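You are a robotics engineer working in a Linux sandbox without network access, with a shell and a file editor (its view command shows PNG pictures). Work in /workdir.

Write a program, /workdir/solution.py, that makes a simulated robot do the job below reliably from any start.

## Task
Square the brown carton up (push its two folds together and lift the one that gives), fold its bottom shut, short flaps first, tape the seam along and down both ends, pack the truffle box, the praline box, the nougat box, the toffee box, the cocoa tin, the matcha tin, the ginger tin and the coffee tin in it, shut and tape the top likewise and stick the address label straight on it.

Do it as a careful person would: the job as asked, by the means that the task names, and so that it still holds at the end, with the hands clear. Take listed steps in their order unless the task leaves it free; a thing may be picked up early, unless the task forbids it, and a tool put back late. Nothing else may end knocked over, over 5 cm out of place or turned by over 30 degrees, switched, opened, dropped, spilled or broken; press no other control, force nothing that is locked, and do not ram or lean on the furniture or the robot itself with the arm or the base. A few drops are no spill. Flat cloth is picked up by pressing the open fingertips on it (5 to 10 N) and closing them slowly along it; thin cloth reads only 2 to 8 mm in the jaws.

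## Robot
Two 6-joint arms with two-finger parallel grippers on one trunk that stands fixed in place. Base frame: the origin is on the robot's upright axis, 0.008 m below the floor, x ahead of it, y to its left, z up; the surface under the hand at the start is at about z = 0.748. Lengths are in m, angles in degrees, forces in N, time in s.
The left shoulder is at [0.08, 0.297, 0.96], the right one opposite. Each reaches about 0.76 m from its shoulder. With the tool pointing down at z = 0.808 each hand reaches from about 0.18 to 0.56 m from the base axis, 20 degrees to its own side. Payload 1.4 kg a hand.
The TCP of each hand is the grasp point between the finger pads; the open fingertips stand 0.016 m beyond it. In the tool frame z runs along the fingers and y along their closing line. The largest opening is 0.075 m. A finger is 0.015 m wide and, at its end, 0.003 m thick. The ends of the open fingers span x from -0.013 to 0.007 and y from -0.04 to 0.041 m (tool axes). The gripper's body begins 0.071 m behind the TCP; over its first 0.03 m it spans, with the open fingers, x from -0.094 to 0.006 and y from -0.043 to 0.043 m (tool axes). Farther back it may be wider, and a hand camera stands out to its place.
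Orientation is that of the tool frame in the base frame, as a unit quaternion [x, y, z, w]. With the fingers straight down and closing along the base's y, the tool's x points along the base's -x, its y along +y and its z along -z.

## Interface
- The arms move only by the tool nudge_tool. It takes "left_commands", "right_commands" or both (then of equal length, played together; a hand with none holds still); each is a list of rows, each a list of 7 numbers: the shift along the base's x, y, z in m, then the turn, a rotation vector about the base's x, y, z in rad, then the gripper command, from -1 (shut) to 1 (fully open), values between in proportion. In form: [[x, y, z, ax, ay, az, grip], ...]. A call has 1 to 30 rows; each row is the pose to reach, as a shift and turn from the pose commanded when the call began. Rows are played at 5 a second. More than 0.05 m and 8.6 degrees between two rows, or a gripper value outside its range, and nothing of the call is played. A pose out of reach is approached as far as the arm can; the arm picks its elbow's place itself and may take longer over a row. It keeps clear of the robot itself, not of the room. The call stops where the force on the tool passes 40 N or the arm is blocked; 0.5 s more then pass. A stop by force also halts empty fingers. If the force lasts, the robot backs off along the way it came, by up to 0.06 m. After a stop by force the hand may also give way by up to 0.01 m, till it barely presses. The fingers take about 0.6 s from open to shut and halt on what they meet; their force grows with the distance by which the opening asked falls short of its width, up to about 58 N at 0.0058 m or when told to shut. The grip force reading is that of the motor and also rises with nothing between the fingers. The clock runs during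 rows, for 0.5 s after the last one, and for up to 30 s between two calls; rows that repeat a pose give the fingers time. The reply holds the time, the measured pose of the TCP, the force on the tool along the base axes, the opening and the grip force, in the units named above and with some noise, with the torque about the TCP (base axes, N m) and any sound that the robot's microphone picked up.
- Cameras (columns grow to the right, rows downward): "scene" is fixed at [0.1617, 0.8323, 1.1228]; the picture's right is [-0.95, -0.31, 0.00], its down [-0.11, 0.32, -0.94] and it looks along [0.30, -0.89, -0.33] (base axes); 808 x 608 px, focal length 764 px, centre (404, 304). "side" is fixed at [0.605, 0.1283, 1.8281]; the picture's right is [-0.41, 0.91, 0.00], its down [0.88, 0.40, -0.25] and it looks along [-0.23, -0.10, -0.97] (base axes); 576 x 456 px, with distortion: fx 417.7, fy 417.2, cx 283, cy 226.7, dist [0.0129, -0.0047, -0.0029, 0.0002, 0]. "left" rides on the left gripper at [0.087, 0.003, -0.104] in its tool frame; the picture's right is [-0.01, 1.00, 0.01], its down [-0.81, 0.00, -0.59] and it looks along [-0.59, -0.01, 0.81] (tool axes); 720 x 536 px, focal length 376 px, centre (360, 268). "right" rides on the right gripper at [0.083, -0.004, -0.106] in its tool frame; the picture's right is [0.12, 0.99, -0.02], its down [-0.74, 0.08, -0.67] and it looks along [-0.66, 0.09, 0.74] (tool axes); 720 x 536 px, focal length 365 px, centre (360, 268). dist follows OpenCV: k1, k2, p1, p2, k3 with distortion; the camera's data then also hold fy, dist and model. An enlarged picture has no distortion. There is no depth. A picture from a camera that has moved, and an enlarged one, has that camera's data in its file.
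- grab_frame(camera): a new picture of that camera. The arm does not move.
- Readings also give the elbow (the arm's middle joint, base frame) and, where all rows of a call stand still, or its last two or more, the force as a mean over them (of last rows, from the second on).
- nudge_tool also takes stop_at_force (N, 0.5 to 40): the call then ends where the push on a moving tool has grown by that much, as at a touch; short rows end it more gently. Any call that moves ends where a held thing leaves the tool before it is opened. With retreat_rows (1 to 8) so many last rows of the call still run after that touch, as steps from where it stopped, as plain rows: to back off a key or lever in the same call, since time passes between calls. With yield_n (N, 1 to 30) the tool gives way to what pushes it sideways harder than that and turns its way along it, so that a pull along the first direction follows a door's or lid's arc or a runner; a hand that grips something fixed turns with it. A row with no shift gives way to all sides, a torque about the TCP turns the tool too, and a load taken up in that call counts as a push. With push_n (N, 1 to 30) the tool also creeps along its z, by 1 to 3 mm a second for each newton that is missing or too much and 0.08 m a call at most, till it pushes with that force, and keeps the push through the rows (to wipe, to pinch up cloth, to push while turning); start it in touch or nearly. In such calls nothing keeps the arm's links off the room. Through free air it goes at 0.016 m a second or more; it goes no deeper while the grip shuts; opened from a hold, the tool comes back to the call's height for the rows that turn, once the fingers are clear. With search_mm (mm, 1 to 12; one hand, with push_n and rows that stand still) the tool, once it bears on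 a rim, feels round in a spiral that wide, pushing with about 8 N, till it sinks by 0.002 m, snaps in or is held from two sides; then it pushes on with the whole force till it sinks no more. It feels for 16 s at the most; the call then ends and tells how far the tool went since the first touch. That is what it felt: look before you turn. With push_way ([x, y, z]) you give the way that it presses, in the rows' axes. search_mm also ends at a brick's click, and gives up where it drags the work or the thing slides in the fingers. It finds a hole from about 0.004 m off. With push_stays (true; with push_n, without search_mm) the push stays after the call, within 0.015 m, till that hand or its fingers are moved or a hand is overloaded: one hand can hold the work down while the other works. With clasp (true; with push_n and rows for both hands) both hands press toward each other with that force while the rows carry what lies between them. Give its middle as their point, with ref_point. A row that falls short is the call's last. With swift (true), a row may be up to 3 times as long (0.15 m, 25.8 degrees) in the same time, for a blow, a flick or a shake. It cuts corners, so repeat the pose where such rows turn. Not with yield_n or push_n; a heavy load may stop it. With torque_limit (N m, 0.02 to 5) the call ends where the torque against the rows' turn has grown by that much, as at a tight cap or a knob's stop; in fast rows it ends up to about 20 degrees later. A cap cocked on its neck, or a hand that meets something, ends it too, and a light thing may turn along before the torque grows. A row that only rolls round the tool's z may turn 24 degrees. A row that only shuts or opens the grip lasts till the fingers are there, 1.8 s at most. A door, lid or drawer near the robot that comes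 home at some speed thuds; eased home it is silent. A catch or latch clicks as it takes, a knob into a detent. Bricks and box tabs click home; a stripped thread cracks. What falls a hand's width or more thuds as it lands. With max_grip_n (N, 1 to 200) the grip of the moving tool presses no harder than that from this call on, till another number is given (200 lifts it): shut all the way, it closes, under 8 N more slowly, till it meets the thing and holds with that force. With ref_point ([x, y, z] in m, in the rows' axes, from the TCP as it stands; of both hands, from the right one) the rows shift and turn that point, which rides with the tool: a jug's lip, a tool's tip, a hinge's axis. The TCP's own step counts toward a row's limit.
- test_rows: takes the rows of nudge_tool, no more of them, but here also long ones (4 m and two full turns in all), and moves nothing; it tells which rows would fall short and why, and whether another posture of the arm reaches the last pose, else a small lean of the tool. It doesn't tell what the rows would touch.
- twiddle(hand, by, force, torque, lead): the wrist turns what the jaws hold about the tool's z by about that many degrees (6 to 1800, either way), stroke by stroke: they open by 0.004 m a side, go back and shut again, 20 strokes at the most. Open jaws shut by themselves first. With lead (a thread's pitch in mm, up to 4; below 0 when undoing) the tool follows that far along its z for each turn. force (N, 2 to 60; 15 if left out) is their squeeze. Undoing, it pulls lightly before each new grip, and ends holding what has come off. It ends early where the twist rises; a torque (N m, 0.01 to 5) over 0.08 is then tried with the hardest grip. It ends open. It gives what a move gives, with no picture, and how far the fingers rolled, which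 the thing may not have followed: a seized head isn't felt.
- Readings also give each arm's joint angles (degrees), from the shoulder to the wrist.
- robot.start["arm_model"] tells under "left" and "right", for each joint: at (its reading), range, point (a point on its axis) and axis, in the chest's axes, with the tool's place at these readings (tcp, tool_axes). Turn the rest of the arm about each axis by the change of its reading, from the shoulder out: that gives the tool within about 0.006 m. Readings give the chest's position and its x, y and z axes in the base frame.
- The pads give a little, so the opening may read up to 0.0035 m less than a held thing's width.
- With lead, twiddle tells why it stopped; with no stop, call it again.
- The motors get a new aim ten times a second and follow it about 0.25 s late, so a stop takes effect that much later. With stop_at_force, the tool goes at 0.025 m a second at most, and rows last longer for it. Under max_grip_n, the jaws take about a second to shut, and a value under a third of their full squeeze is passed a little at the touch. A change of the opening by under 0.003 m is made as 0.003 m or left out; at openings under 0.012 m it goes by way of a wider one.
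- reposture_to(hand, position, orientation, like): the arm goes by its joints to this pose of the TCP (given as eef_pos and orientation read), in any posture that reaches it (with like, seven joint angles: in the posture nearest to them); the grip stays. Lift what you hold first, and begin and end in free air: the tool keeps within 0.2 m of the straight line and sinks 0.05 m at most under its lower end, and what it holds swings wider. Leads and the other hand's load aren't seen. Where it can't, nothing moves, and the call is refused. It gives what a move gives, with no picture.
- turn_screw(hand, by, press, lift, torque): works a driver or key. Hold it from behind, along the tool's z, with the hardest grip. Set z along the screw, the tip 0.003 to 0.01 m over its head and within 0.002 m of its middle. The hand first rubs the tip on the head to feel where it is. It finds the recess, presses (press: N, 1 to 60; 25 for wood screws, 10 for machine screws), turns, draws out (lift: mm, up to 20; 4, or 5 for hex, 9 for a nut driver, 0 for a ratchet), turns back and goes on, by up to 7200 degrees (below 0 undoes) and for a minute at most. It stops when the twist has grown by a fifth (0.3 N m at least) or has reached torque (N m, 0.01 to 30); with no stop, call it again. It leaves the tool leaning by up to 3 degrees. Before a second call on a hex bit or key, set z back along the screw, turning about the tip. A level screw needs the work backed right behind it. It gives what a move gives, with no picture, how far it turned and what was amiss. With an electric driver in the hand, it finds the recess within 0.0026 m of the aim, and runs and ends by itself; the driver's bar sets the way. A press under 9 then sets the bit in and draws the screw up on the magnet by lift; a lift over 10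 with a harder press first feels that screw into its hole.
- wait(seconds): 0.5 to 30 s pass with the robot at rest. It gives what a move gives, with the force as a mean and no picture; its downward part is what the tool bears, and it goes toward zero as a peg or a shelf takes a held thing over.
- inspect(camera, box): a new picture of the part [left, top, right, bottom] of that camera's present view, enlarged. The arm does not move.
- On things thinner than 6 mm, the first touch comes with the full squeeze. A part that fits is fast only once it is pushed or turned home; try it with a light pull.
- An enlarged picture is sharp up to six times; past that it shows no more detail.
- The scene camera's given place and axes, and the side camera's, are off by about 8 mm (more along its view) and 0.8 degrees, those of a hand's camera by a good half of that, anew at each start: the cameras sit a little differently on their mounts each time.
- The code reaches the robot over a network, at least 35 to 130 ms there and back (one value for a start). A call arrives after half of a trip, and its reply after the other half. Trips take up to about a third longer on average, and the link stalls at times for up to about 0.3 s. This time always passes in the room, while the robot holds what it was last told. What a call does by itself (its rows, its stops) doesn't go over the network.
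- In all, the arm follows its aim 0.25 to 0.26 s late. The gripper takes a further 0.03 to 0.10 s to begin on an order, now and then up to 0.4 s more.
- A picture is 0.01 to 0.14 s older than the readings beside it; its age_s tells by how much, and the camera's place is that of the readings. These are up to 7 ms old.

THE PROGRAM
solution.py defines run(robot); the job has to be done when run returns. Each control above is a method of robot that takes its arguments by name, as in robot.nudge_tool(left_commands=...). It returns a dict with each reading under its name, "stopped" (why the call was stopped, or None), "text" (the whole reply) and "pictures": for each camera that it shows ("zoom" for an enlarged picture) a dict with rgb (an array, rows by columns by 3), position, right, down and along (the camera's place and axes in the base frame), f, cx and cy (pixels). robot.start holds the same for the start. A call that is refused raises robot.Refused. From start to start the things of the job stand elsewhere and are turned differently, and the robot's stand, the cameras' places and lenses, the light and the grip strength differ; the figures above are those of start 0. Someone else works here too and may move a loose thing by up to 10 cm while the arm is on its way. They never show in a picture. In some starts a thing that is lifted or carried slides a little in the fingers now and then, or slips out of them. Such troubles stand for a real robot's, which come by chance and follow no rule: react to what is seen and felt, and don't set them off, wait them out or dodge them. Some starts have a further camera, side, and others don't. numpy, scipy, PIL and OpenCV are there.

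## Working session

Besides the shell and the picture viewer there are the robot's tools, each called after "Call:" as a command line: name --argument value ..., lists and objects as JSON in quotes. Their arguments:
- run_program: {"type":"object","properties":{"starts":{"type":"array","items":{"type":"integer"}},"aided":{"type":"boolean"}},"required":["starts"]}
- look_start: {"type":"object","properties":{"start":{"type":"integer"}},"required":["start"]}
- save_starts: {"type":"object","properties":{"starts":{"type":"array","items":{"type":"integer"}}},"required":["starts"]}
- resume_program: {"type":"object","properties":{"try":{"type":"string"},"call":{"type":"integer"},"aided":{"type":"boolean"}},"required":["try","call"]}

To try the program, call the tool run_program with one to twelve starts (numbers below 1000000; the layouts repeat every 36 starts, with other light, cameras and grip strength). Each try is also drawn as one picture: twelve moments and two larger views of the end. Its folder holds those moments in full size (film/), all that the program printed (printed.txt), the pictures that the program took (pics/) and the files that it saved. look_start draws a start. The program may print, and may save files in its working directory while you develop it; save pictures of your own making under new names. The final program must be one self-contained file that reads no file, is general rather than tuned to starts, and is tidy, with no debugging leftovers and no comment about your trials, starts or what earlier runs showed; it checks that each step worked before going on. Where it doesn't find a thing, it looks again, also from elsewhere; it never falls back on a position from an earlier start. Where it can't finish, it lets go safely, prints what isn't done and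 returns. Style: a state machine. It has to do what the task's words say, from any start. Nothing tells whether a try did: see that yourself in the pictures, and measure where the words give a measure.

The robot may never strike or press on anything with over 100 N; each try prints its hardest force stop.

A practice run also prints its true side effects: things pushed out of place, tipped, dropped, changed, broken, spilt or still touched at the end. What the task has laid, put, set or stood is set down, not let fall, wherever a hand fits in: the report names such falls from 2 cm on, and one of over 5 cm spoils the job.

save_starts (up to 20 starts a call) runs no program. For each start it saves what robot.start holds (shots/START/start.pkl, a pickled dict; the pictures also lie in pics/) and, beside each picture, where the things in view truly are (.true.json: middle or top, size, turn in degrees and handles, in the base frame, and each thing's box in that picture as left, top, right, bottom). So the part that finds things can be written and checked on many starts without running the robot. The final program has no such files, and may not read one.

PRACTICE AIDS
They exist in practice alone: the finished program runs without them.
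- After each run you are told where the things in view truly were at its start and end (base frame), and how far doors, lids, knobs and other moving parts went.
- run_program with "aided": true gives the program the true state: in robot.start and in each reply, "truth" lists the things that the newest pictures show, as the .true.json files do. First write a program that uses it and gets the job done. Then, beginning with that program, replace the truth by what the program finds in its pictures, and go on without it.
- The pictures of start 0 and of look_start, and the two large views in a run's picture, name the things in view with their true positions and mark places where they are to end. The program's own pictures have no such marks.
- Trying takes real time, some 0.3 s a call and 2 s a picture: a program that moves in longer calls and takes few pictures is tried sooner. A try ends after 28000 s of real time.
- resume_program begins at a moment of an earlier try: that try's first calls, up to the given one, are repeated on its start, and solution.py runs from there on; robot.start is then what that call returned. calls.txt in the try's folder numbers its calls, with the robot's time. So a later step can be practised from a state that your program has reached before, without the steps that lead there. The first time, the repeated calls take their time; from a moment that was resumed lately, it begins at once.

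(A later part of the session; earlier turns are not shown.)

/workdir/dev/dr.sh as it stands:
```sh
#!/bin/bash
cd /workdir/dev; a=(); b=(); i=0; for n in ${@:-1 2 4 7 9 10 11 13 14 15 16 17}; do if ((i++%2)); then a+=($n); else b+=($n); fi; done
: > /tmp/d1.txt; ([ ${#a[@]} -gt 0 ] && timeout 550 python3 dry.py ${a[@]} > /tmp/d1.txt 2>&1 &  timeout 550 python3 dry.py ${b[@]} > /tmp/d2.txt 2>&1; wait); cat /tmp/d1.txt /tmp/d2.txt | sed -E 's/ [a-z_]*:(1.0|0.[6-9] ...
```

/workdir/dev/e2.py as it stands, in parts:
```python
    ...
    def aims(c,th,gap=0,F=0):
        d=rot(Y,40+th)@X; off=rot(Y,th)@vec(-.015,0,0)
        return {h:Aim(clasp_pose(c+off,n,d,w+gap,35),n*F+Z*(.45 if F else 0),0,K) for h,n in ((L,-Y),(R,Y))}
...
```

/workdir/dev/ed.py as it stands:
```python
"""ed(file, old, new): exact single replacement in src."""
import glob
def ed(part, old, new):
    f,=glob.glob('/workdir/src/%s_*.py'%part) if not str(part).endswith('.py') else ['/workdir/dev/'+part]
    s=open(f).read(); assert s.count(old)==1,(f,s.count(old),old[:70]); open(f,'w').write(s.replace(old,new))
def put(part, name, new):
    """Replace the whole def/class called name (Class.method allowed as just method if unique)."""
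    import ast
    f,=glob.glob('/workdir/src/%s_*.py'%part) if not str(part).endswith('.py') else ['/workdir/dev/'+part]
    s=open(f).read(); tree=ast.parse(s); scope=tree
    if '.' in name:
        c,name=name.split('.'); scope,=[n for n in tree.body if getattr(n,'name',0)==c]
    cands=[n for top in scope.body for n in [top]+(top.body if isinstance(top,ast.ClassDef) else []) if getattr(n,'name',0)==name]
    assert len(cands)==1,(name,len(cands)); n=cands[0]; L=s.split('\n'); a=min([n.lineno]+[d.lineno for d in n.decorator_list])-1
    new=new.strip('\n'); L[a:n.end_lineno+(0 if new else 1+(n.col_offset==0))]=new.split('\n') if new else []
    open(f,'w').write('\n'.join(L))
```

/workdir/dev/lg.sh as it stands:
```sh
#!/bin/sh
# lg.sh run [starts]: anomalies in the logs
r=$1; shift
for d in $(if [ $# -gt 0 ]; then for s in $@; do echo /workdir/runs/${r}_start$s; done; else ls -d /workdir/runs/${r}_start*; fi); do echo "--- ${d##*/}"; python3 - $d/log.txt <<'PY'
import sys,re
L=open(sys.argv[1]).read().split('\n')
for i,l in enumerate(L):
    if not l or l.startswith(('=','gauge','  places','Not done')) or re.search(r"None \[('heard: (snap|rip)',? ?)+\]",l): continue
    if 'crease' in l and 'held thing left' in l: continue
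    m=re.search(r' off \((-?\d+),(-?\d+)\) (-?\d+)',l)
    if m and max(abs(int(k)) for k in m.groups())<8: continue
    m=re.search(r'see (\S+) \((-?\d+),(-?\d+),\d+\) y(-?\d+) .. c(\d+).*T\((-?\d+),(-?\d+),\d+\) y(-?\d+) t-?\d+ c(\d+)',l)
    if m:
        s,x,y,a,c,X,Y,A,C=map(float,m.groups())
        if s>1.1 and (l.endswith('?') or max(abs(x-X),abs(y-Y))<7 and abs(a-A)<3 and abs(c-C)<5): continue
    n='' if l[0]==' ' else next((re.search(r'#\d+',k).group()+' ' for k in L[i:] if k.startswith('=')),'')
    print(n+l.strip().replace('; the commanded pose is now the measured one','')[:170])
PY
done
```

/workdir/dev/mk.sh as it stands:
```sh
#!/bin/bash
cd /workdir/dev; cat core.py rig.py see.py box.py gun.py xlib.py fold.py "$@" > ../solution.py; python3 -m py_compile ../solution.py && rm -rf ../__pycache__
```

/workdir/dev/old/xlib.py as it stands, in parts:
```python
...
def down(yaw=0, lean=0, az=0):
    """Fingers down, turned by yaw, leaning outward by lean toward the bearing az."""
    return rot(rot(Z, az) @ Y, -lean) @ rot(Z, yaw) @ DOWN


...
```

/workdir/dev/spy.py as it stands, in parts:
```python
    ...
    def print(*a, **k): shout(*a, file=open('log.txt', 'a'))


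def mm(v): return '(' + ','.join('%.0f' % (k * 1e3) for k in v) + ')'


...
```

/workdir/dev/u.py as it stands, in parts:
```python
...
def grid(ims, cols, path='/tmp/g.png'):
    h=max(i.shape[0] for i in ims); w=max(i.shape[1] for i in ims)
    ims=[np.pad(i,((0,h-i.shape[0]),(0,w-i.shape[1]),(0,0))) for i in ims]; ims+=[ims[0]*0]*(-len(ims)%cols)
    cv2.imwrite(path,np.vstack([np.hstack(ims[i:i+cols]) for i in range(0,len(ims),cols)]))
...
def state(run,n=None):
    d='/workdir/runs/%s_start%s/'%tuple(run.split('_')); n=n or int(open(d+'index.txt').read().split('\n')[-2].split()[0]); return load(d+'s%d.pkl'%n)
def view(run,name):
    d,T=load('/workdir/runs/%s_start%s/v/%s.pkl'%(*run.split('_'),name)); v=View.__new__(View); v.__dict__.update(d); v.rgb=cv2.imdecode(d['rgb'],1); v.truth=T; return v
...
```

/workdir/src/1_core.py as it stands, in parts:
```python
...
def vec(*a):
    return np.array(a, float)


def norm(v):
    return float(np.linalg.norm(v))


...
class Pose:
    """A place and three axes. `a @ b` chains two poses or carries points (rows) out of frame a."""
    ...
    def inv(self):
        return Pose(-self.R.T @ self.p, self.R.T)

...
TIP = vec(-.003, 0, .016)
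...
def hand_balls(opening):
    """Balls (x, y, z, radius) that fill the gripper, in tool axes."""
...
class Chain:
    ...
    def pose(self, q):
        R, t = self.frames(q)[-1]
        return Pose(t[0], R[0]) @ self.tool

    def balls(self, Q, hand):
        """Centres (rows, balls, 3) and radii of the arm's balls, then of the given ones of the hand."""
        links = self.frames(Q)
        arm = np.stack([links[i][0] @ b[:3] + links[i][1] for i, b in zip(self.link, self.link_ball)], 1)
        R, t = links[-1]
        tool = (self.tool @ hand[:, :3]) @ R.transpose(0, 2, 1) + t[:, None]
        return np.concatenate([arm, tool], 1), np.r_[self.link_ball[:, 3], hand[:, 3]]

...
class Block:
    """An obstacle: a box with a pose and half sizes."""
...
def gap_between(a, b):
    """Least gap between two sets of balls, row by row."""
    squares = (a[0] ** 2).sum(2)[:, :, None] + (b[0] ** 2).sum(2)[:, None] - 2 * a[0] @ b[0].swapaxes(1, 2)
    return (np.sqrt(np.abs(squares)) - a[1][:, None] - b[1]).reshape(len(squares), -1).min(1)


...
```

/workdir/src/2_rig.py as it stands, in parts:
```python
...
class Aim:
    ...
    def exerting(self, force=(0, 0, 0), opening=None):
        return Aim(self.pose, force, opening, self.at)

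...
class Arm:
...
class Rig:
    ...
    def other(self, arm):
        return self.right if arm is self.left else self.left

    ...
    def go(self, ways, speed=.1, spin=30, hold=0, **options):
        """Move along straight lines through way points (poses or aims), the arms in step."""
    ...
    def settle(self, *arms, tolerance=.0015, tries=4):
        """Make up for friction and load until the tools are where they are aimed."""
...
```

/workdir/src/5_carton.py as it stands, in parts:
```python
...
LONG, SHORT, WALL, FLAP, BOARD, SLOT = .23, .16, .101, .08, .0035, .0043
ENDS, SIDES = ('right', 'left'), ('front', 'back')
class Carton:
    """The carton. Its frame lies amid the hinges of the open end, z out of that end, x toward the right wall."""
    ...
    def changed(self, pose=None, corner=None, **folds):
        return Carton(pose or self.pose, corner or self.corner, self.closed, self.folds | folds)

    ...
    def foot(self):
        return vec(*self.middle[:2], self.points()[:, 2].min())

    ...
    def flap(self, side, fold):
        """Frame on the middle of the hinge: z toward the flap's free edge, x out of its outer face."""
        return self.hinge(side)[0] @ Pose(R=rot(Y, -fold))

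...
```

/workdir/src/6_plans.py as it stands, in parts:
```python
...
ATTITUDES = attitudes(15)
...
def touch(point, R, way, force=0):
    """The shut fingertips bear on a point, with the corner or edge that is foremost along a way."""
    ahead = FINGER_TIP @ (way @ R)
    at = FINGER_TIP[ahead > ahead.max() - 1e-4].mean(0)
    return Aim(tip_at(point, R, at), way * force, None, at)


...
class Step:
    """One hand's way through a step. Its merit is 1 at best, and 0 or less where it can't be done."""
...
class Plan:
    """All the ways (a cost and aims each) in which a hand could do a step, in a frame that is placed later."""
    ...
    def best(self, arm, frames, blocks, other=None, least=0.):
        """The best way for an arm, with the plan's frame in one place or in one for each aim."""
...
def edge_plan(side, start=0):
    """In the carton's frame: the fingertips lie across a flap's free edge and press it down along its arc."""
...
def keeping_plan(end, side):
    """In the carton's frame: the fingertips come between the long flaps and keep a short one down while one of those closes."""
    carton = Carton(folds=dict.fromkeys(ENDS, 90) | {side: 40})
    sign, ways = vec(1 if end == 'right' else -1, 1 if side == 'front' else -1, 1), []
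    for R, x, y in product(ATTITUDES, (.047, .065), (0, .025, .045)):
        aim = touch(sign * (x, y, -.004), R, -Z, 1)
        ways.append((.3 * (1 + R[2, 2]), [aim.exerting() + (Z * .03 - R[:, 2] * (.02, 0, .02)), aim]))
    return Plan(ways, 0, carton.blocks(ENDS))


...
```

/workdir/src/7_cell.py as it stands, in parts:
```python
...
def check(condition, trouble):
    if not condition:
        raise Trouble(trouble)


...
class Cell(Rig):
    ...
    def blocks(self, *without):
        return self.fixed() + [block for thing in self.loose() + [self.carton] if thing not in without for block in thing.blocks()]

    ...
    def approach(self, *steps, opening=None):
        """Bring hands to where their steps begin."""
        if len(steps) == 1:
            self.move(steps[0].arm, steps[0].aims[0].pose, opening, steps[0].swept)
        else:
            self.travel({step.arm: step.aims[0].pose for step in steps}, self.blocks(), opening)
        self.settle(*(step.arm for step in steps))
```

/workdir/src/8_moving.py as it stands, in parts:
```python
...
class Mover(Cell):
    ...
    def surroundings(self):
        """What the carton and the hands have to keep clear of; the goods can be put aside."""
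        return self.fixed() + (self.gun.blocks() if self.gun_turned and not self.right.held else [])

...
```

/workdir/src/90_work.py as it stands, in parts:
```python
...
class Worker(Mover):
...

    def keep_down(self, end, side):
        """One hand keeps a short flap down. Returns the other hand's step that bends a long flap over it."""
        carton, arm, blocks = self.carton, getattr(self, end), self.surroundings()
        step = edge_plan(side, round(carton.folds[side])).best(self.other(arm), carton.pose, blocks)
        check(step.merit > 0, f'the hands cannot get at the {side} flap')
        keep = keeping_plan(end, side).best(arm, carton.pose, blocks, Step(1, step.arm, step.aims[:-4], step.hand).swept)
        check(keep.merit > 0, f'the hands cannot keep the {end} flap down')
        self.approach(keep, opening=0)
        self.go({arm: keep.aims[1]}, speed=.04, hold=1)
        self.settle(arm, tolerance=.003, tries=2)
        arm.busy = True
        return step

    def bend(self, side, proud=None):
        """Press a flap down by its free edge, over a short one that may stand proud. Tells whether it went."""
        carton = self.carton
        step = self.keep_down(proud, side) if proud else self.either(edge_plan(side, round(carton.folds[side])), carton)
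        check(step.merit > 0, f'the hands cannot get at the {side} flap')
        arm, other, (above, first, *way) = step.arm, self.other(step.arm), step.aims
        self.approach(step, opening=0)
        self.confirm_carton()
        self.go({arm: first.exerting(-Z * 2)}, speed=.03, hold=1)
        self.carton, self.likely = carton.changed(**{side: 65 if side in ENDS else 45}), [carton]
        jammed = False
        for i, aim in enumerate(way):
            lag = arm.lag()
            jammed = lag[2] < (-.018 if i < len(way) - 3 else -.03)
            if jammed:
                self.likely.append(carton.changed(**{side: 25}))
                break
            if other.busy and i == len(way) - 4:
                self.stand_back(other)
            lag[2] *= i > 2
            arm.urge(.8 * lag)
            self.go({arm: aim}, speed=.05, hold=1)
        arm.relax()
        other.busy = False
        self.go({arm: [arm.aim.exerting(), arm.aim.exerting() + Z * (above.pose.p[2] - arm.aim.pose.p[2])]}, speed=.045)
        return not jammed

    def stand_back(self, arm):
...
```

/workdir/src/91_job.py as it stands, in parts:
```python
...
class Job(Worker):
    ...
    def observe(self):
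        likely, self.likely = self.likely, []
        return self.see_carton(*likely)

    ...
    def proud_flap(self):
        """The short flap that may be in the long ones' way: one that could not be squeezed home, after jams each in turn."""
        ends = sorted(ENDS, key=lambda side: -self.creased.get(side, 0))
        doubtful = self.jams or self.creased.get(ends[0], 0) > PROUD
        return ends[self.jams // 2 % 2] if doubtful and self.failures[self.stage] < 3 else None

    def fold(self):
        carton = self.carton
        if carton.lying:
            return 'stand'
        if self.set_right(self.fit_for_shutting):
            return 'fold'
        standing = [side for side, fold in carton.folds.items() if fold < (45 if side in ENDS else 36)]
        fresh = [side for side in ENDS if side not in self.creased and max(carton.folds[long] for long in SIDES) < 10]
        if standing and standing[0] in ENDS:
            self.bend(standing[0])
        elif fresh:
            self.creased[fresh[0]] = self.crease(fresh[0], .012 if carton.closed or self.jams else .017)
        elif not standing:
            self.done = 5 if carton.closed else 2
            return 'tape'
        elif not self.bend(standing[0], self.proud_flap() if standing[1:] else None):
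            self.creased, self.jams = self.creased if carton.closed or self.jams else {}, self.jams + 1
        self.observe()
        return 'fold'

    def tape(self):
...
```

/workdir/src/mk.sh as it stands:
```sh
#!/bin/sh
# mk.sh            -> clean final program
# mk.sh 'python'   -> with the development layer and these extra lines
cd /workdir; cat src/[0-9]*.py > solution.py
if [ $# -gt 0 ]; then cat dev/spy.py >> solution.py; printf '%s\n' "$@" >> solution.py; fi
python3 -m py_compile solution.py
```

```bash
cd /workdir; ls runs/090_start51/v | sort -n | awk '$1+0>=878 && $1+0<=950' | tr '\n' ' '; dev/q <<'E'
from u import *
ims=[view('090_51',n).rgb[:,:,::-1] for n in ('892s','891r','890l')]
ims[0]=cv2.resize(ims[0][120:420,200:603],(720,536),interpolation=cv2.INTER_CUBIC)
ims.append(cv2.resize(view('090_51','947s').rgb[120:420,200:603,::-1],(720,536),interpolation=cv2.INTER_CUBIC))
grid(ims,2)
j=state('090_51',881); c=j.carton; B=j.surroundings()
step = edge_plan('front', round(c.folds['front'])).best(j.left, c.pose, B)
keep = keeping_plan('right','front').best(j.right, c.pose, B, Step(1, step.arm, step.aims[:-4], step.hand).swept)
print(step.merit,keep.merit)
for a in keep.aims+step.aims[:2]:
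    p=c.pose.inv()@a.pose; print(mm(p@a.at),'x',p.R[:,0],'z',p.R[:,2])
print(gap_between(Step(1, step.arm, step.aims[:-4], step.hand).swept,(keep.balls[0][1:],keep.balls[1])))
E
cat src/5_carton.py | sed -n 1,85p; sed -n '/^class Space/,$p' src/1_core.py
```

```text
879l.pkl 880r.pkl 881s.pkl 890l.pkl 891r.pkl 892s.pkl 899l.pkl 900r.pkl 901s.pkl 909l.pkl 910r.pkl 911s.pkl 919l.pkl 920r.pkl 921s.pkl 931l.pkl 932r.pkl 933s.pkl 940l.pkl 941r.pkl 942s.pkl 945l.pkl 946r.pkl 947s.pkl 0.9048374180359595 0.3289716135084342
(75,45,36) x [-0.759 -0.63  -0.161] z [-0.488  0.716 -0.5  ]
(65,45,-4) x [-0.759 -0.63  -0.161] z [-0.488  0.716 -0.5  ]
(-0,-88,94) x [-0.  1.  0.] z [ 0.5   -0.    -0.866]
(-0,-88,80) x [-0.  1.  0.] z [ 0.5   -0.    -0.866]
[0.005]


# ---------------------------------------------------------------- the carton

LONG, SHORT, WALL, FLAP, BOARD, SLOT = .23, .16, .101, .08, .0035, .0043
ENDS, SIDES = ('right', 'left'), ('front', 'back')


class Carton:
    """The carton. Its frame lies amid the hinges of the open end, z out of that end, x toward the right wall."""

    def __init__(self, pose=Pose(), corner=90, closed=False, folds=None):
        self.pose, self.corner, self.closed = pose, corner, closed
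        self.folds = dict.fromkeys(ENDS + SIDES, 0) | (folds or {})
        self.depth = WALL + (BOARD if closed else FLAP)

    def changed(self, pose=None, corner=None, **folds):
        return Carton(pose or self.pose, corner or self.corner, self.closed, self.folds | folds)

    def placed(self, foot, yaw, lying=False):
        """On the table with the middle of its walls over a point: open end up, or lying on its front wall."""
        if not lying:
            return self.changed(flat(foot + Z * self.depth, yaw))
        R = rot(Z, yaw) @ rot(X, 90)
        return self.changed(Pose(foot + Z * (BOARD + SHORT / 2 * sin(self.corner)) + R[:, 2] * WALL / 2, R))

    def facing(self, yaw):
        """The same standing carton, with its walls named so that its frame is turned about this far."""
        if abs(wrap(self.pose.yaw - yaw)) < 90:
            return self
        return self.changed(self.pose @ flat((0, 0, 0), 180), **dict(zip(ENDS[::-1] + SIDES[::-1], self.folds.values())))

    @property
    def lying(self):
        return self.pose.R[2, 2] < .7

    @property
    def middle(self):
        return self.pose @ vec(0, 0, -WALL / 2)

    @property
    def foot(self):
        return vec(*self.middle[:2], self.points()[:, 2].min())

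    def points(self):
        """Points all over the room that it takes."""
        u, v, w = np.mgrid[-.5:.5:8j, -.5:.5:6j, -self.depth:FLAP * cos(min(self.folds.values())):8j].reshape(3, -1)
        return self.pose @ np.column_stack([u * (LONG + 2 * BOARD) + v * SHORT * cos(self.corner),
                                            v * (SHORT * sin(self.corner) + 2 * BOARD), w])

    def hinge(self, side):
        """Frame on the middle of a flap's hinge, x out of the wall, and half the hinge's length."""
        across, sign = heading(self.corner), 1 if side in ('right', 'back') else -1
        if side in SIDES:
            return self.pose @ flat(sign * across * SHORT / 2, sign * 90), LONG / 2
        return self.pose @ flat(vec(sign * LONG / 2, 0, -BOARD), self.corner - sign * 90), SHORT / 2

    def flap(self, side, fold):
        """Frame on the middle of the hinge: z toward the flap's free edge, x out of its outer face."""
        return self.hinge(side)[0] @ Pose(R=rot(Y, -fold))

    def blocks(self, without=()):
        blocks = []
        for side, fold in self.folds.items():
            hinge, half = self.hinge(side)
            blocks.append(Block(hinge @ Pose((BOARD / 2, 0, -self.depth / 2)), (BOARD / 2, half, self.depth / 2)))
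            if side not in without:
                blocks.append(Block(self.flap(side, fold) @ Pose((BOARD / 2, 0, FLAP / 2)), (BOARD / 2, half, FLAP / 2)))
        return blocks

    def halo(self):
        """The room that it may take if it has been pushed a little."""
        base = flat(self.foot, self.pose.yaw)
        return Block(base, np.abs(base.inv() @ self.points()).max(0) + (.025, .025, 0))

    def solids(self):
        solids = []
        for side, fold in self.folds.items():
            hinge, half = self.hinge(side)
            height, sheet = WALL - 2 * BOARD * (side in ENDS), oblong(0, BOARD, SLOT - half, half - SLOT)
            far = hinge @ Pose((0, 0, -height), rot(X, 180) @ rot(Y, -90 * self.closed))
            solids += [Solid(hinge, oblong(0, BOARD, -half, half), -height, 0, BROWN),
                       Solid(hinge @ Pose(R=rot(Y, -fold)), sheet, 0, FLAP, BROWN, fold < 75),
                       Solid(far, sheet, 0, FLAP, BROWN, not self.closed)]
        return solids
class Space:
    """The room as one arm has it, with its hand's balls and the other arm's. The robot keeps its body clear of open fingers."""
    OPEN_FINGERS = hand_balls(.075)[[4, 5, 10, 11, 18, 19, 24, 25]] + (0, 0, 0, .012)

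    def __init__(self, chain, hand, blocks, other=None):
        self.chain, self.hand, self.blocks, self.other = chain, np.vstack([hand, self.OPEN_FINGERS]), ROBOT + list(blocks), other
        self.slack = np.r_[np.full(len(chain.link), .008), np.clip(np.linalg.norm(self.hand[:, :3], axis=1) * .05, 0, .008)]
        self.middles, self.spans = np.array([(b.pose.p, np.abs(b.pose.R) @ b.half) for b in self.blocks]).swapaxes(0, 1)

    def gaps(self, Q):
        """The least gap in each posture, as far as it is under 0.03 m."""
        centres, radii = self.chain.balls(Q, self.hand)
        centres, radii, own = centres[:, 2:], (radii + self.slack)[2:], len(self.chain.link) - 2
        low, high = centres.min(0), centres.max(0)
        middle, span = (low + high) / 2, (high - low) / 2 + radii[:, None] + .03
        real = -len(self.OPEN_FINGERS)
        gap = np.minimum(.03, .02 + gap_between((centres[:, :3], radii[:3]), (centres[:, own:real], radii[own:real])))
        close = (np.abs(middle - self.middles[:, None]) < span + self.spans[:, None]).all(2)
        close[:, 0] = close[len(ROBOT):, real:] = False
        for block, near in zip(self.blocks, close):
            if near.any():
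                gap = np.minimum(gap, (block.distance(centres[:, near]) - radii[near]).min(1))
        if self.other is not None:
            close = (np.abs(middle - self.other[0][0, :, None]) < span + self.other[1][:, None, None]).all(2)
            close[:, real:] = False
            if close.any():
                near, theirs = close.any(0), close.any(1)
                gap = np.minimum(gap, gap_between((centres[:, near], radii[near]), (self.other[0][:, theirs], self.other[1][theirs])))
        return gap

    def route(self, q0, q1, margin=.02, shunned=()):
        """Joint way points from q0 to q1, round the shunned blocks if that can be. Near its ends the way may be as tight as they are."""
        ends, spaces = np.array([q0, q1]), [self] + ([Space(self.chain, self.hand, shunned)] if shunned else [])
        tights = [np.minimum(space.gaps(ends) - .001, margin) for space in spaces]

        def free(a, b):
            Q = np.linspace(a, b, int(np.abs(b - a).max() / .025) + 2)
            wider = np.maximum(np.abs(Q[:, None] - ends).max(2) - .03, 0) * .03
            return all((space.gaps(Q) >= np.minimum((tight + wider).min(1), margin)).all() for space, tight in zip(spaces, tights))

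        if free(q0, q1):
            return [q0, q1]
        rng = np.random.default_rng(0)
        low = np.maximum(self.chain.limits[:, 0] + .1, ends.min(0) - .8)
        high = np.minimum(self.chain.limits[:, 1] - .1, ends.max(0) + .8)
        low[2] = max(low[2], .5)
        trees = [[(q0, None)], [(q1, None)]]
        for i in range(500 if shunned else 2000):
            tree, other = trees[i % 2], trees[1 - i % 2]
            aim = rng.uniform(low, high)
            near = min(tree, key=lambda node: norm(node[0] - aim))
            new = near[0] + (aim - near[0]) * min(1, rng.uniform(.15, .7) / norm(aim - near[0]))
            if not free(near[0], new):
                continue
            tree.append((new, near))
            meet = min(other, key=lambda node: norm(node[0] - new))
            if free(new, meet[0]):
                halves = [[], []]
                for half, node in ((halves[i % 2], tree[-1]), (halves[1 - i % 2], meet)):
                    while node:
                        half.append(node[0])
                        node = node[1]
                return shortened(halves[0][::-1] + halves[1], free, rng)
        return self.route(q0, q1, margin if shunned else margin / 2) if margin > .008 else None


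def shortened(way, free, rng):
    for _ in range(60):
        if len(way) < 3:
            break
        i, j = sorted(rng.choice(len(way) - 1, 2, replace=False))
        a, b = (way[k] + (way[k + 1] - way[k]) * rng.uniform() for k in (i, j))
        if free(way[i], way[j + 1]):
            way = way[:i + 1] + way[j + 1:]
        elif free(a, b):
            way = way[:i + 1] + [a, b] + way[j + 1:]
    return way
```

View /tmp/g.png

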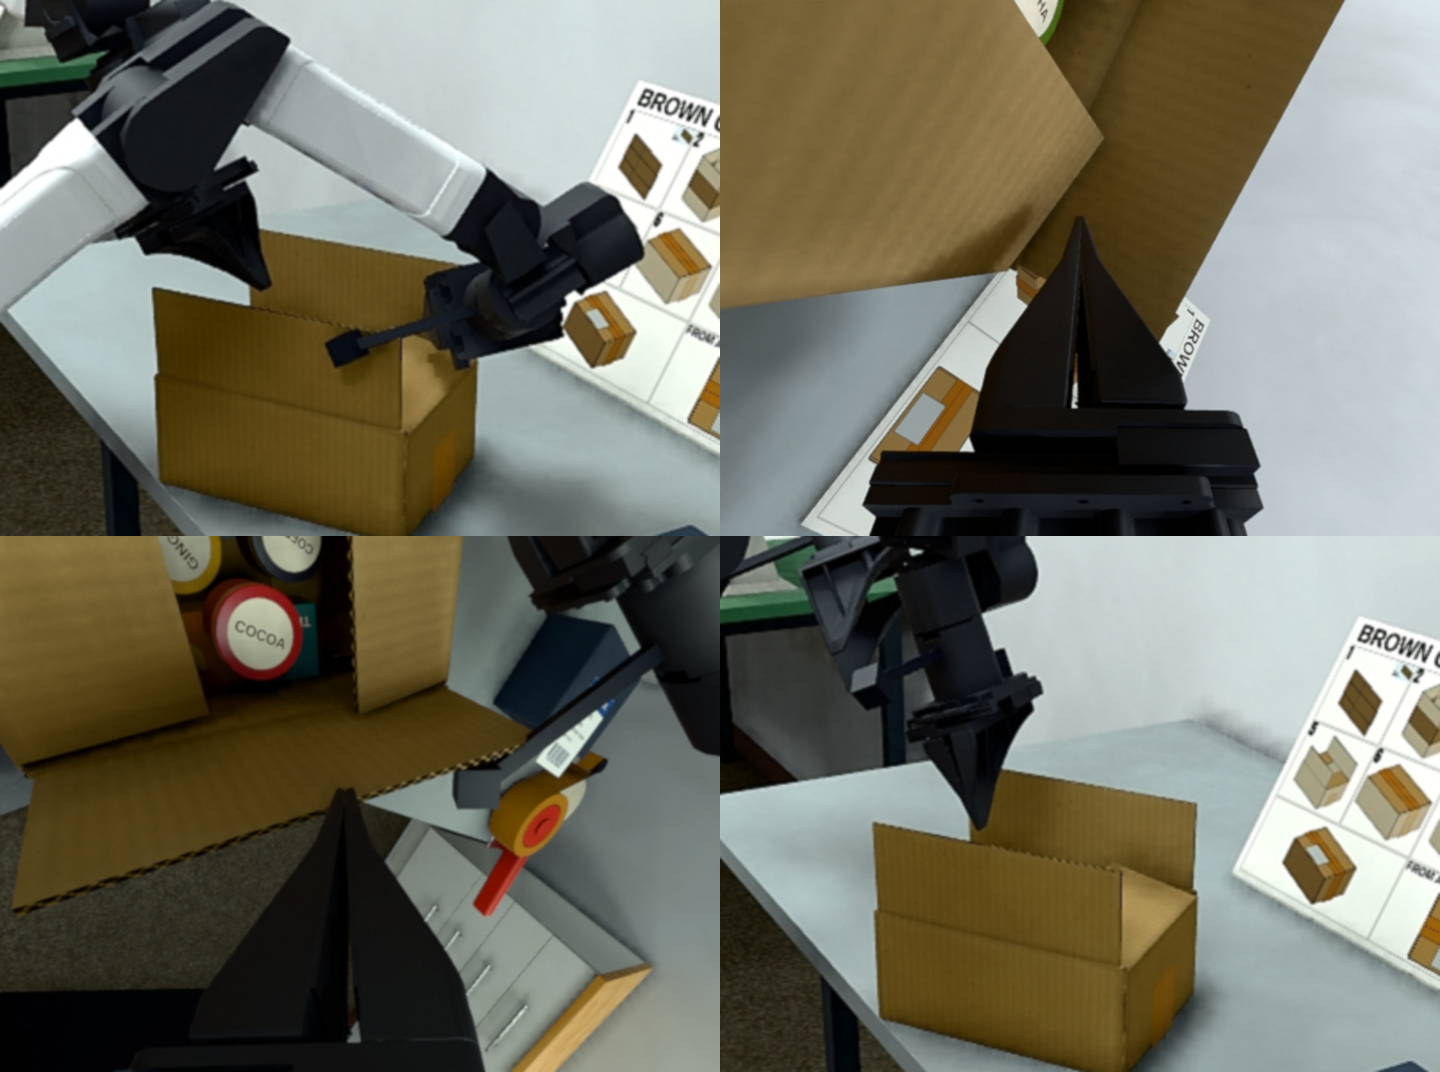

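```bash
cd /workdir; grep -c keep_down runs/0[89]*/trace.txt | grep -v ':0' | tr '\n' ' '; dev/q <<'E'
from u import *
import u
@cache
def kp(end, side):
    carton = Carton(folds=dict.fromkeys(ENDS, 90))
    sign, ways = vec(1 if end == 'right' else -1, 1 if side == 'front' else -1, 1), []
    for R, x, y in product(ATTITUDES, (.047, .065, .08), (-.02, 0, .025, .045)):
        aim = touch(sign * (x, y, -.004), R, -Z, 1)
        ways.append((.3 * (1 + R[2, 2]), [aim.exerting() + (Z * .03 - R[:, 2] * (.02, 0, .02)), aim]))
    return Plan(ways, 0, carton.blocks(ENDS)+[carton.changed(**{side:a}).blocks()[2*list(carton.folds).index(side)+1] for a in (20,40)])
for r,n in (('090_51',881),('090_52',None),('090_43',None)):
  j=state(r,n); j.gun_turned=False; B=j.surroundings()
  for c in (j.places[0],j.places[2]):
    out=[]
    for end,side in product(ENDS,SIDES):
        arm=getattr(j,end)
        step = edge_plan(side, 0).best(j.other(arm), c.pose, B)
        if step.merit<=0: out.append('-'); continue
        sw=Step(1, step.arm, step.aims[:-4], step.hand).swept
        keep = kp(end,side).best(arm, c.pose, B, sw)
        if keep.merit<=0: out.append('x'); continue
        p=c.pose.inv()@keep.aims[1].pose
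        out.append('%s%s %.2f %s z%s gap%.0f'%(end[0],side[0],keep.merit,mm(p@TIP),np.round(p.R[:,2],1),1e3*gap_between(sw,(keep.balls[0][1:],keep.balls[1]))[0]))
    print(r,' | '.join(out))
E
```

```text
runs/085_start0/trace.txt:3 runs/086_start8/trace.txt:5 runs/090_start51/trace.txt:16 090_51 rf 0.78 (47,34,1) z[-0.   0.5 -0.9] gap-4 | rb 0.96 (90,21,-1) z[ 0.3  0.4 -0.9] gap1 | lf 0.71 (-67,10,-1) z[ 0.8  0.3 -0.5] gap3 | lb 0.19 (-79,-32,3) z[ 1.  -0.1 -0.3] gap-4
090_51 rf 0.15 (87,32,-0) z[-0.5  0.7 -0.5] gap4 | rb 0.99 (80,-35,-1) z[-0.   0.3 -1. ] gap5 | lf 0.92 (-82,16,0) z[ 0.6 -0.4 -0.7] gap14 | lb 0.84 (-79,-37,3) z[ 0.8  0.3 -0.5] gap3
090_52 rf 0.41 (71,33,-2) z[-0.5  0.5 -0.7] gap-9 | rb 0.99 (65,-35,-1) z[ 0.   0.3 -1. ] gap-2 | lf 0.72 (-67,10,-1) z[ 0.8  0.3 -0.5] gap3 | lb 0.92 (-81,-10,-2) z[ 0.7 -0.2 -0.7] gap7
090_52 rf 0.15 (87,32,-0) z[-0.5  0.7 -0.5] gap4 | rb 0.99 (65,-35,-1) z[-0.   0.3 -1. ] gap-2 | lf 0.92 (-82,16,0) z[ 0.6 -0.4 -0.7] gap14 | lb 0.82 (-67,-35,-1) z[ 0.8  0.3 -0.5] gap7
090_43 rf 0.96 (76,32,1) z[-0.2  0.4 -0.9] gap7 | rb 0.99 (65,-35,-1) z[ 0.   0.3 -1. ] gap-2 | lf 0.71 (-67,10,-1) z[ 0.8  0.3 -0.5] gap3 | lb 0.20 (-79,-32,3) z[ 1.  -0.1 -0.3] gap-4
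090_43 rf 0.15 (87,32,-0) z[-0.5  0.7 -0.5] gap8 | rb 0.99 (65,-35,-1) z[-0.   0.3 -1. ] gap-2 | lf 0.92 (-81,35,-2) z[ 0.7 -0.2 -0.7] gap32 | lb 0.84 (-79,-37,3) z[ 0.8  0.3 -0.5] gap3
```

```bash
cd /workdir; dev/q <<'E'
from u import *
import u
@cache
def kp(end, side):
    carton = Carton(folds=dict.fromkeys(ENDS, 90))
    sign, ways = vec(1 if end == 'right' else -1, 1 if side == 'front' else -1, 1), []
    for R, x, y in product(ATTITUDES, (.047, .065, .08), (0, .025, .045)):
        aim = touch(sign * (x, y, -.004), R, -Z, 1)
        ways.append((.3 * (1 + R[2, 2]), [aim.exerting() + (Z * .03 - R[:, 2] * (.02, 0, .02)), aim]))
    return Plan(ways, 0, carton.blocks(ENDS)+[carton.changed(**{side:a}).blocks()[2*list(carton.folds).index(side)+1] for a in (20,40)])
def wide(arm,aims): return Step(1,arm,aims,hand_balls(.075)).swept
for r,n in (('090_51',881),('090_52',None),('090_43',None)):
  j=state(r,n); j.gun_turned=False; B=j.surroundings()
  for c in (j.places[0],j.places[2]):
    out=[]
    for end,side in product(ENDS,SIDES):
      s=end[0]+side[0]
      for arm in j.arms:
        step = edge_plan(side, 0).best(j.other(arm), c.pose, B)
        a=min(step.merit,kp(end,side).best(arm, c.pose, B, wide(step.arm,step.aims[:-4])).merit) if step.merit>0 else -1
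        keep=kp(end,side).best(arm, c.pose, B)
        b=min(keep.merit,edge_plan(side, 0).best(j.other(arm), c.pose, B,wide(arm,keep.aims[1:])).merit) if keep.merit>0 else -1
        s+=' %s %.2f %.2f'%(arm.name[0],max(a,0),max(b,0))
      out.append(s)
    print(r,mm(c.foot[:2]),'%.0f'%c.pose.yaw,' | '.join(out))
E
dev/lg.sh 085 0 | tail -8;  dev/lg.sh 086 8 | tail -8; grep -A14 keep_down runs/086_start8/trace.txt | cut -c1-170 | tail -32
```

```text
090_51 (475,-145) -46 rf l 0.00 0.00 r 0.75 0.00 | rb l 0.00 0.00 r 0.83 0.68 | lf l 0.57 0.00 r 0.00 0.00 | lb l 0.18 0.00 r 0.57 0.00
090_51 (475,-130) -44 rf l 0.00 0.00 r 0.15 0.53 | rb l 0.00 0.00 r 0.90 0.83 | lf l 0.92 0.24 r 0.00 0.00 | lb l 0.70 0.00 r 0.90 0.00
090_52 (430,-130) -46 rf l 0.00 0.00 r 0.15 0.44 | rb l 0.00 0.00 r 0.88 0.88 | lf l 0.57 0.00 r 0.00 0.00 | lb l 0.60 0.00 r 0.84 0.00
090_52 (475,-130) -44 rf l 0.00 0.00 r 0.15 0.53 | rb l 0.00 0.00 r 0.88 0.85 | lf l 0.92 0.49 r 0.00 0.00 | lb l 0.77 0.00 r 0.84 0.00
090_43 (430,-130) -46 rf l 0.00 0.00 r 0.81 0.05 | rb l 0.00 0.00 r 0.88 0.69 | lf l 0.57 0.00 r 0.00 0.00 | lb l 0.18 0.00 r 0.84 0.00
090_43 (475,-130) -44 rf l 0.00 0.00 r 0.15 0.53 | rb l 0.00 0.00 r 0.88 0.88 | lf l 0.92 0.00 r 0.00 0.00 | lb l 0.70 0.00 r 0.84 0.00
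--- 085_start0
#897 resumed 083_start0 870.0
--- 086_start8
#782 resumed 083_start8 755.0
#756 1239s keep_down.travel l(448,-40,147) e(5,2,2) F(2,-1,2) w0 | T(485,-111,52) y-47 t90 c88 f97/78/-1/-1?
#757 1240s keep_down.settle l(442,-41,143) e(-1,0,-2) F(-1,-0,0) w0 | T(485,-111,52) y-47 t90 c88 f97/78/-1/-1?
#758 1241s keep_down.settle l(442,-42,143) e(-2,0,-2) F(-0,0,-1) w0 | T(485,-111,52) y-47 t90 c88 f97/78/-1/-1?
#759 1243s bend.keep_down l(458,-46,98) e(-3,3,-3) F(-2,1,2) w0 | T(485,-111,52) y-47 t90 c88 f97/95/-1/-1?
#760 1244s keep_down.settle l(461,-49,101) e(-0,-0,0) F(-2,1,2) w0 | T(485,-111,52) y-47 t90 c88 f97/91/-1/-1?
#761 1248s bend.travel r(426,-168,200) e(-1,-0,1) F(-1,-2,0) w0 | T(485,-111,52) y-47 t90 c88 f97/91/-1/-1?
#765 1250s fold.bend r(425,-167,183) e(-2,1,-2) F(0,-1,1) w0 | T(485,-111,52) y-47 t90 c88 f97/91/-1/-1?
#766 1251s fold.bend r(427,-163,181) e(-5,-0,-4) F(1,0,12) w0 | T(485,-111,52) y-47 t90 c88 f97/91/2/-1?
#767 1252s fold.bend r(432,-160,181) e(-7,-3,-3) F(-4,-1,11) w0 | T(485,-111,52) y-47 t90 c88 f97/91/6/-1?
#768 1253s fold.bend r(441,-152,179) e(-6,-2,-2) F(-5,-3,11) w0 | T(485,-111,52) y-47 t90 c88 f97/91/14/-1?
#769 1254s fold.bend r(452,-143,174) e(-2,0,-1) F(-4,-1,8) w0 | T(485,-111,52) y-47 t90 c88 f97/91/26/-1?
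#770 1256s fold.bend r(464,-133,165) e(3,3,-2) F(-4,-1,5) w0 | T(485,-111,52) y-47 t90 c88 f97/91/39/-1?
#771 1257s stand_back.back_off l(464,-50,124) e(2,-1,-2) F(-1,0,-1) w0 | T(485,-111,52) y-47 t90 c88 f97/83/39/-1?
#773 1265s stand_back.travel l(288,457,242) e(2,1,-4) F(0,-1,-3) w0 | T(485,-111,52) y-47 t90 c88 f97/83/39/-1?
#774 1266s fold.bend r(468,-131,162) e(1,1,5) F(-6,-1,5) w0 | T(485,-111,52) y-47 t90 c88 f97/84/42/-1?
#775 1268s fold.bend r(481,-120,140) e(12,10,5) F(-0,2,6) w0 | T(485,-111,52) y-47 t90 c88 f97/87/62/-1?
#776 1269s fold.bend r(485,-118,119) e(16,12,-3) F(2,3,4) w0 | T(485,-111,52) y-47 t90 c88 f97/89/79/-1?
#777 1270s fold.bend r(473,-132,106) e(4,-3,-1) F(3,3,5) w0 | T(478,-117,52) y-44 t90 c88 f97/90/88/-1?
#778 1273s fold.bend r(469,-131,200) e(0,-2,1) F(-8,-5,-3) w0 | T(478,-117,52) y-44 t90 c88 f97/88/44/-1?
```

```bash
cd /workdir; dev/q <<'E'
from ed import *
ed(6,'''    carton = Carton(folds=dict.fromkeys(ENDS, 90) | {side: 40})
    sign, ways''','''    carton = Carton(folds=dict.fromkeys(ENDS, 90))
    sweep = [Block(carton.flap(side, fold) @ Pose(Z * FLAP / 2), (BOARD, LONG / 2, FLAP / 2)) for fold in (20, 40)]
    sign, ways''')
ed(6,"product(ATTITUDES, (.047, .065), (0, .025, .045))","product(ATTITUDES, (.047, .065, .08), (0, .025, .045))")
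ed(6,"    return Plan(ways, 0, carton.blocks(ENDS))","    return Plan(ways, 0, carton.blocks(ENDS) + sweep)")
put(90,'Worker.keep_down','''    def keep_down(self, end, side):
        """One hand keeps a short flap down. Returns the other hand's step that bends a long flap over it."""
        carton, arm, blocks = self.carton, getattr(self, end), self.surroundings()
        plans = {arm: keeping_plan(end, side), self.other(arm): edge_plan(side, round(carton.folds[side]))}

        def beginning_with(first):
            step, second = plans[first].best(first, carton.pose, blocks), self.other(first)
            swept = Step(1, first, step.aims[:7], hand_balls(Arm.FULL)).swept if step.aims else None
            return {first: step, second: plans[second].best(second, carton.pose, blocks, swept)}

        steps = max(map(beginning_with, self.arms), key=lambda steps: min(step.merit for step in steps.values()))
        check(min(step.merit for step in steps.values()) > 0, f'the hands cannot keep the {end} flap down')
        self.approach(steps[arm], opening=0)
        self.go({arm: steps[arm].aims[1]}, speed=.04, hold=1)
        check(norm(arm.lag()) < .018, f'the hand does not get down to the {end} flap')
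        self.settle(arm, tolerance=.003, tries=2)
        arm.busy = True
        return steps[self.other(arm)]
''')
ed(90,'''over a short one that may stand proud. Tells whether it went."""''','''over a short one that may stand proud."""''')
ed(90,'''        jammed = False
        for i, aim in enumerate(way):
            lag = arm.lag()
            jammed = lag[2] < (-.018 if i < len(way) - 3 else -.03)
            if jammed:
''','''        for i, aim in enumerate(way):
            lag = arm.lag()
            if lag[2] < (-.018 if i < len(way) - 3 else -.03):
''')
ed(90,'''        return not jammed
''','')
ed(91,'''        elif not self.bend(standing[0], self.proud_flap() if standing[1:] else None):
            self.creased, self.jams = self.creased if carton.closed or self.jams else {}, self.jams + 1
        self.observe()
        return 'fold'
''','''        else:
            return self.fold_long(*standing)
        self.observe()
        return 'fold'

    def fold_long(self, side, second=None):
        """If a long flap of the empty carton jams, the short ones are first squeezed once more."""
        self.bend(side, second and self.proud_flap())
        if self.observe().folds[side] < 36:
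            self.creased, self.jams = self.creased if self.carton.closed or self.jams else {}, self.jams + 1
        return 'fold'
''')
E
time dev/dr.sh 0 1 2 3 4 5 6 7 8 9 10 11 12 13 14 15 16 17 | cut -c1-260
```

```text
1 ok cpu 27 sim 1595 g GUN1(.37,-.67,28) C(.45,-.13,-46) g g g D g S(.46,-.13,-76) C(.43,.05,-120) pack:.3/3s C(.48,-.13,-44)
3 ok cpu 38 sim 1580 g g GUN1(.53,-.54,36) C(.43,-.13,-46) g S(.43,-.13,-76) C(.36,.04,-116) pack:.3 C(.48,-.13,-44) S(.52,.02,-74) S(.52,.02,-89) label:.5/19s
5 ok cpu 24 sim 1584 g g GUN1(.56,-.51,36) S(.46,.02,-80) C(.41,.01,-80) C(.43,-.13,-46) stand:.5 g g g S(.43,-.13,-76) C(.42,.05,-120) set_up:.3 pack:.3 C(.48,-.13,-44) S(.40,-.10,-59) label:.5
7 ok cpu 24 sim 1605 g g g GUN1(.34,-.71,20) S(.46,-.04,-94) C(.41,-.04,-94) C(.43,-.13,-46) stand:.5 g g S(.43,-.13,-76) C(.42,.05,-120) set_up:.3 pack:.3 C(.48,-.13,-44)
9 ok cpu 29 sim 1605 g g g N D GUN1(.32,-.70,20) C(.43,-.13,-46) S(.43,-.13,-76) C(.40,.02,-120) set_up:.5 g pack:.3/3s C(.48,-.13,-44) S(.40,-.04,-104) label:.5/4s
11 ok cpu 22 sim 1593 g g GUN1(.50,-.45,44) square:.4 C(.45,-.13,-46) g g g g gather:.4 S(.46,-.13,-76) C(.43,.05,-120) pack:.3 C(.48,-.13,-44)
13 ok cpu 21 sim 1592 g g GUN1(.43,-.65,20) prepare:.5/4s C(.48,-.15,-46) g g g g D g S(.49,-.16,-76) C(.46,.05,-120) pack:.3 C(.48,-.13,-44)
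15 ok cpu 21 sim 1562 g GUN1(.44,-.65,20) square:.4 C(.48,-.15,-46) stand:.5 g g g D g g D g S(.49,-.16,-76) C(.46,.05,-120) pack:.3 C(.48,-.13,-44)
17 ok cpu 26 sim 1661 g g g g GUN1(.42,-.53,36) square:.3 S(.55,.17,-93) C(.50,.17,-93) C(.43,-.13,-46) stand:.4 g S(.43,-.13,-76) C(.42,.05,-120) set_up:.4 pack:.3 C(.48,-.13,-44) S(.52,-.10,-44) label:.5 S(.46,-.04,-44) return_gun:.5
0 ok cpu 40 sim 1563 g g N D GUN1(.55,-.55,-92)/15s S(.43,-.01,-89) C(.38,-.01,-89) C(.43,-.13,-46) stand:.5 g S(.43,-.13,-76) C(.42,.05,-120) set_up:.3 pack:.3/3s C(.43,-.15,-53)
2 ok cpu 29 sim 1739 g g g g GUN1(.29,-.58,20) square:.3 S(.52,.05,-83) C(.47,.04,-83) C(.45,-.13,-46) stand:.4 g g g g D g S(.46,-.13,-76) C(.43,.03,-120) pack:.3 C(.48,-.13,-44) S(.46,-.10,-59) S(.46,-.07,-59)
4 ok cpu 29 sim 1614 g g g g GUN1(.25,-.60,4) S(.43,.08,-69) C(.38,.06,-69) C(.43,-.13,-46) stand:.4 g S(.43,-.13,-76) C(.42,.05,-120) set_up:.3 pack:.3 C(.48,-.13,-44) S(.43,-.10,-44)
6 ok cpu 21 sim 1558 g GUN1(.47,-.62,28) C(.43,-.13,-46) g g g S(.43,-.13,-76) C(.42,.05,-120) set_up:.3 pack:.3 C(.48,-.13,-44)
8 ok cpu 27 sim 1634 g g g GUN1(.49,-.61,28) S(.46,-.01,-88) C(.41,-.01,-88) C(.43,-.13,-46) stand:.5 S(.43,-.13,-76) C(.42,.05,-120) set_up:.3 pack:.3 C(.48,-.13,-44) S(.46,-.10,-44)
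10 ok cpu 26 sim 1638 g g g g GUN1(.44,-.65,20) square:.1 C(.43,-.13,-46) g g S(.43,-.13,-76) C(.42,.05,-120) set_up:.3 pack:.3/3s C(.48,-.13,-44) S(.49,-.10,-44)
12 ok cpu 25 sim 1591 g g GUN1(.47,-.62,20) S(.46,-.01,-83) C(.41,-.02,-83) C(.43,-.13,-46) stand:.5 S(.43,-.13,-76) C(.42,.05,-120) set_up:.3 pack:.3 C(.48,-.13,-44) S(.46,-.10,-44)
14 ok cpu 28 sim 1646 g g g g GUN1(.50,-.59,-108) g S(.46,-.04,-95) C(.41,-.04,-95) C(.43,-.13,-46) stand:.5 g S(.43,-.13,-76) C(.36,.04,-116) pack:.3 C(.48,-.13,-44) S(.46,-.16,-89)
16 ok cpu 21 sim 1639 g g GUN1(.44,-.59,28) square:.3 C(.43,-.13,-46) g g S(.43,-.13,-76) C(.40,.04,-96) C(.42,.05,-120) pack:.3 C(.48,-.13,-44) S(.46,-.04,-44) return_gun:.5
real	4m5.903s
user	7m51.150s
sys	0m0.617s
```

```bash
cd /workdir; src/mk.sh "def UNTIL(job): return sum(job.failures.values())>8 or job.n>1700"; df -h /workdir | tail -1
```

```text
/dev/vda        252G   16G   66G  19% /
```

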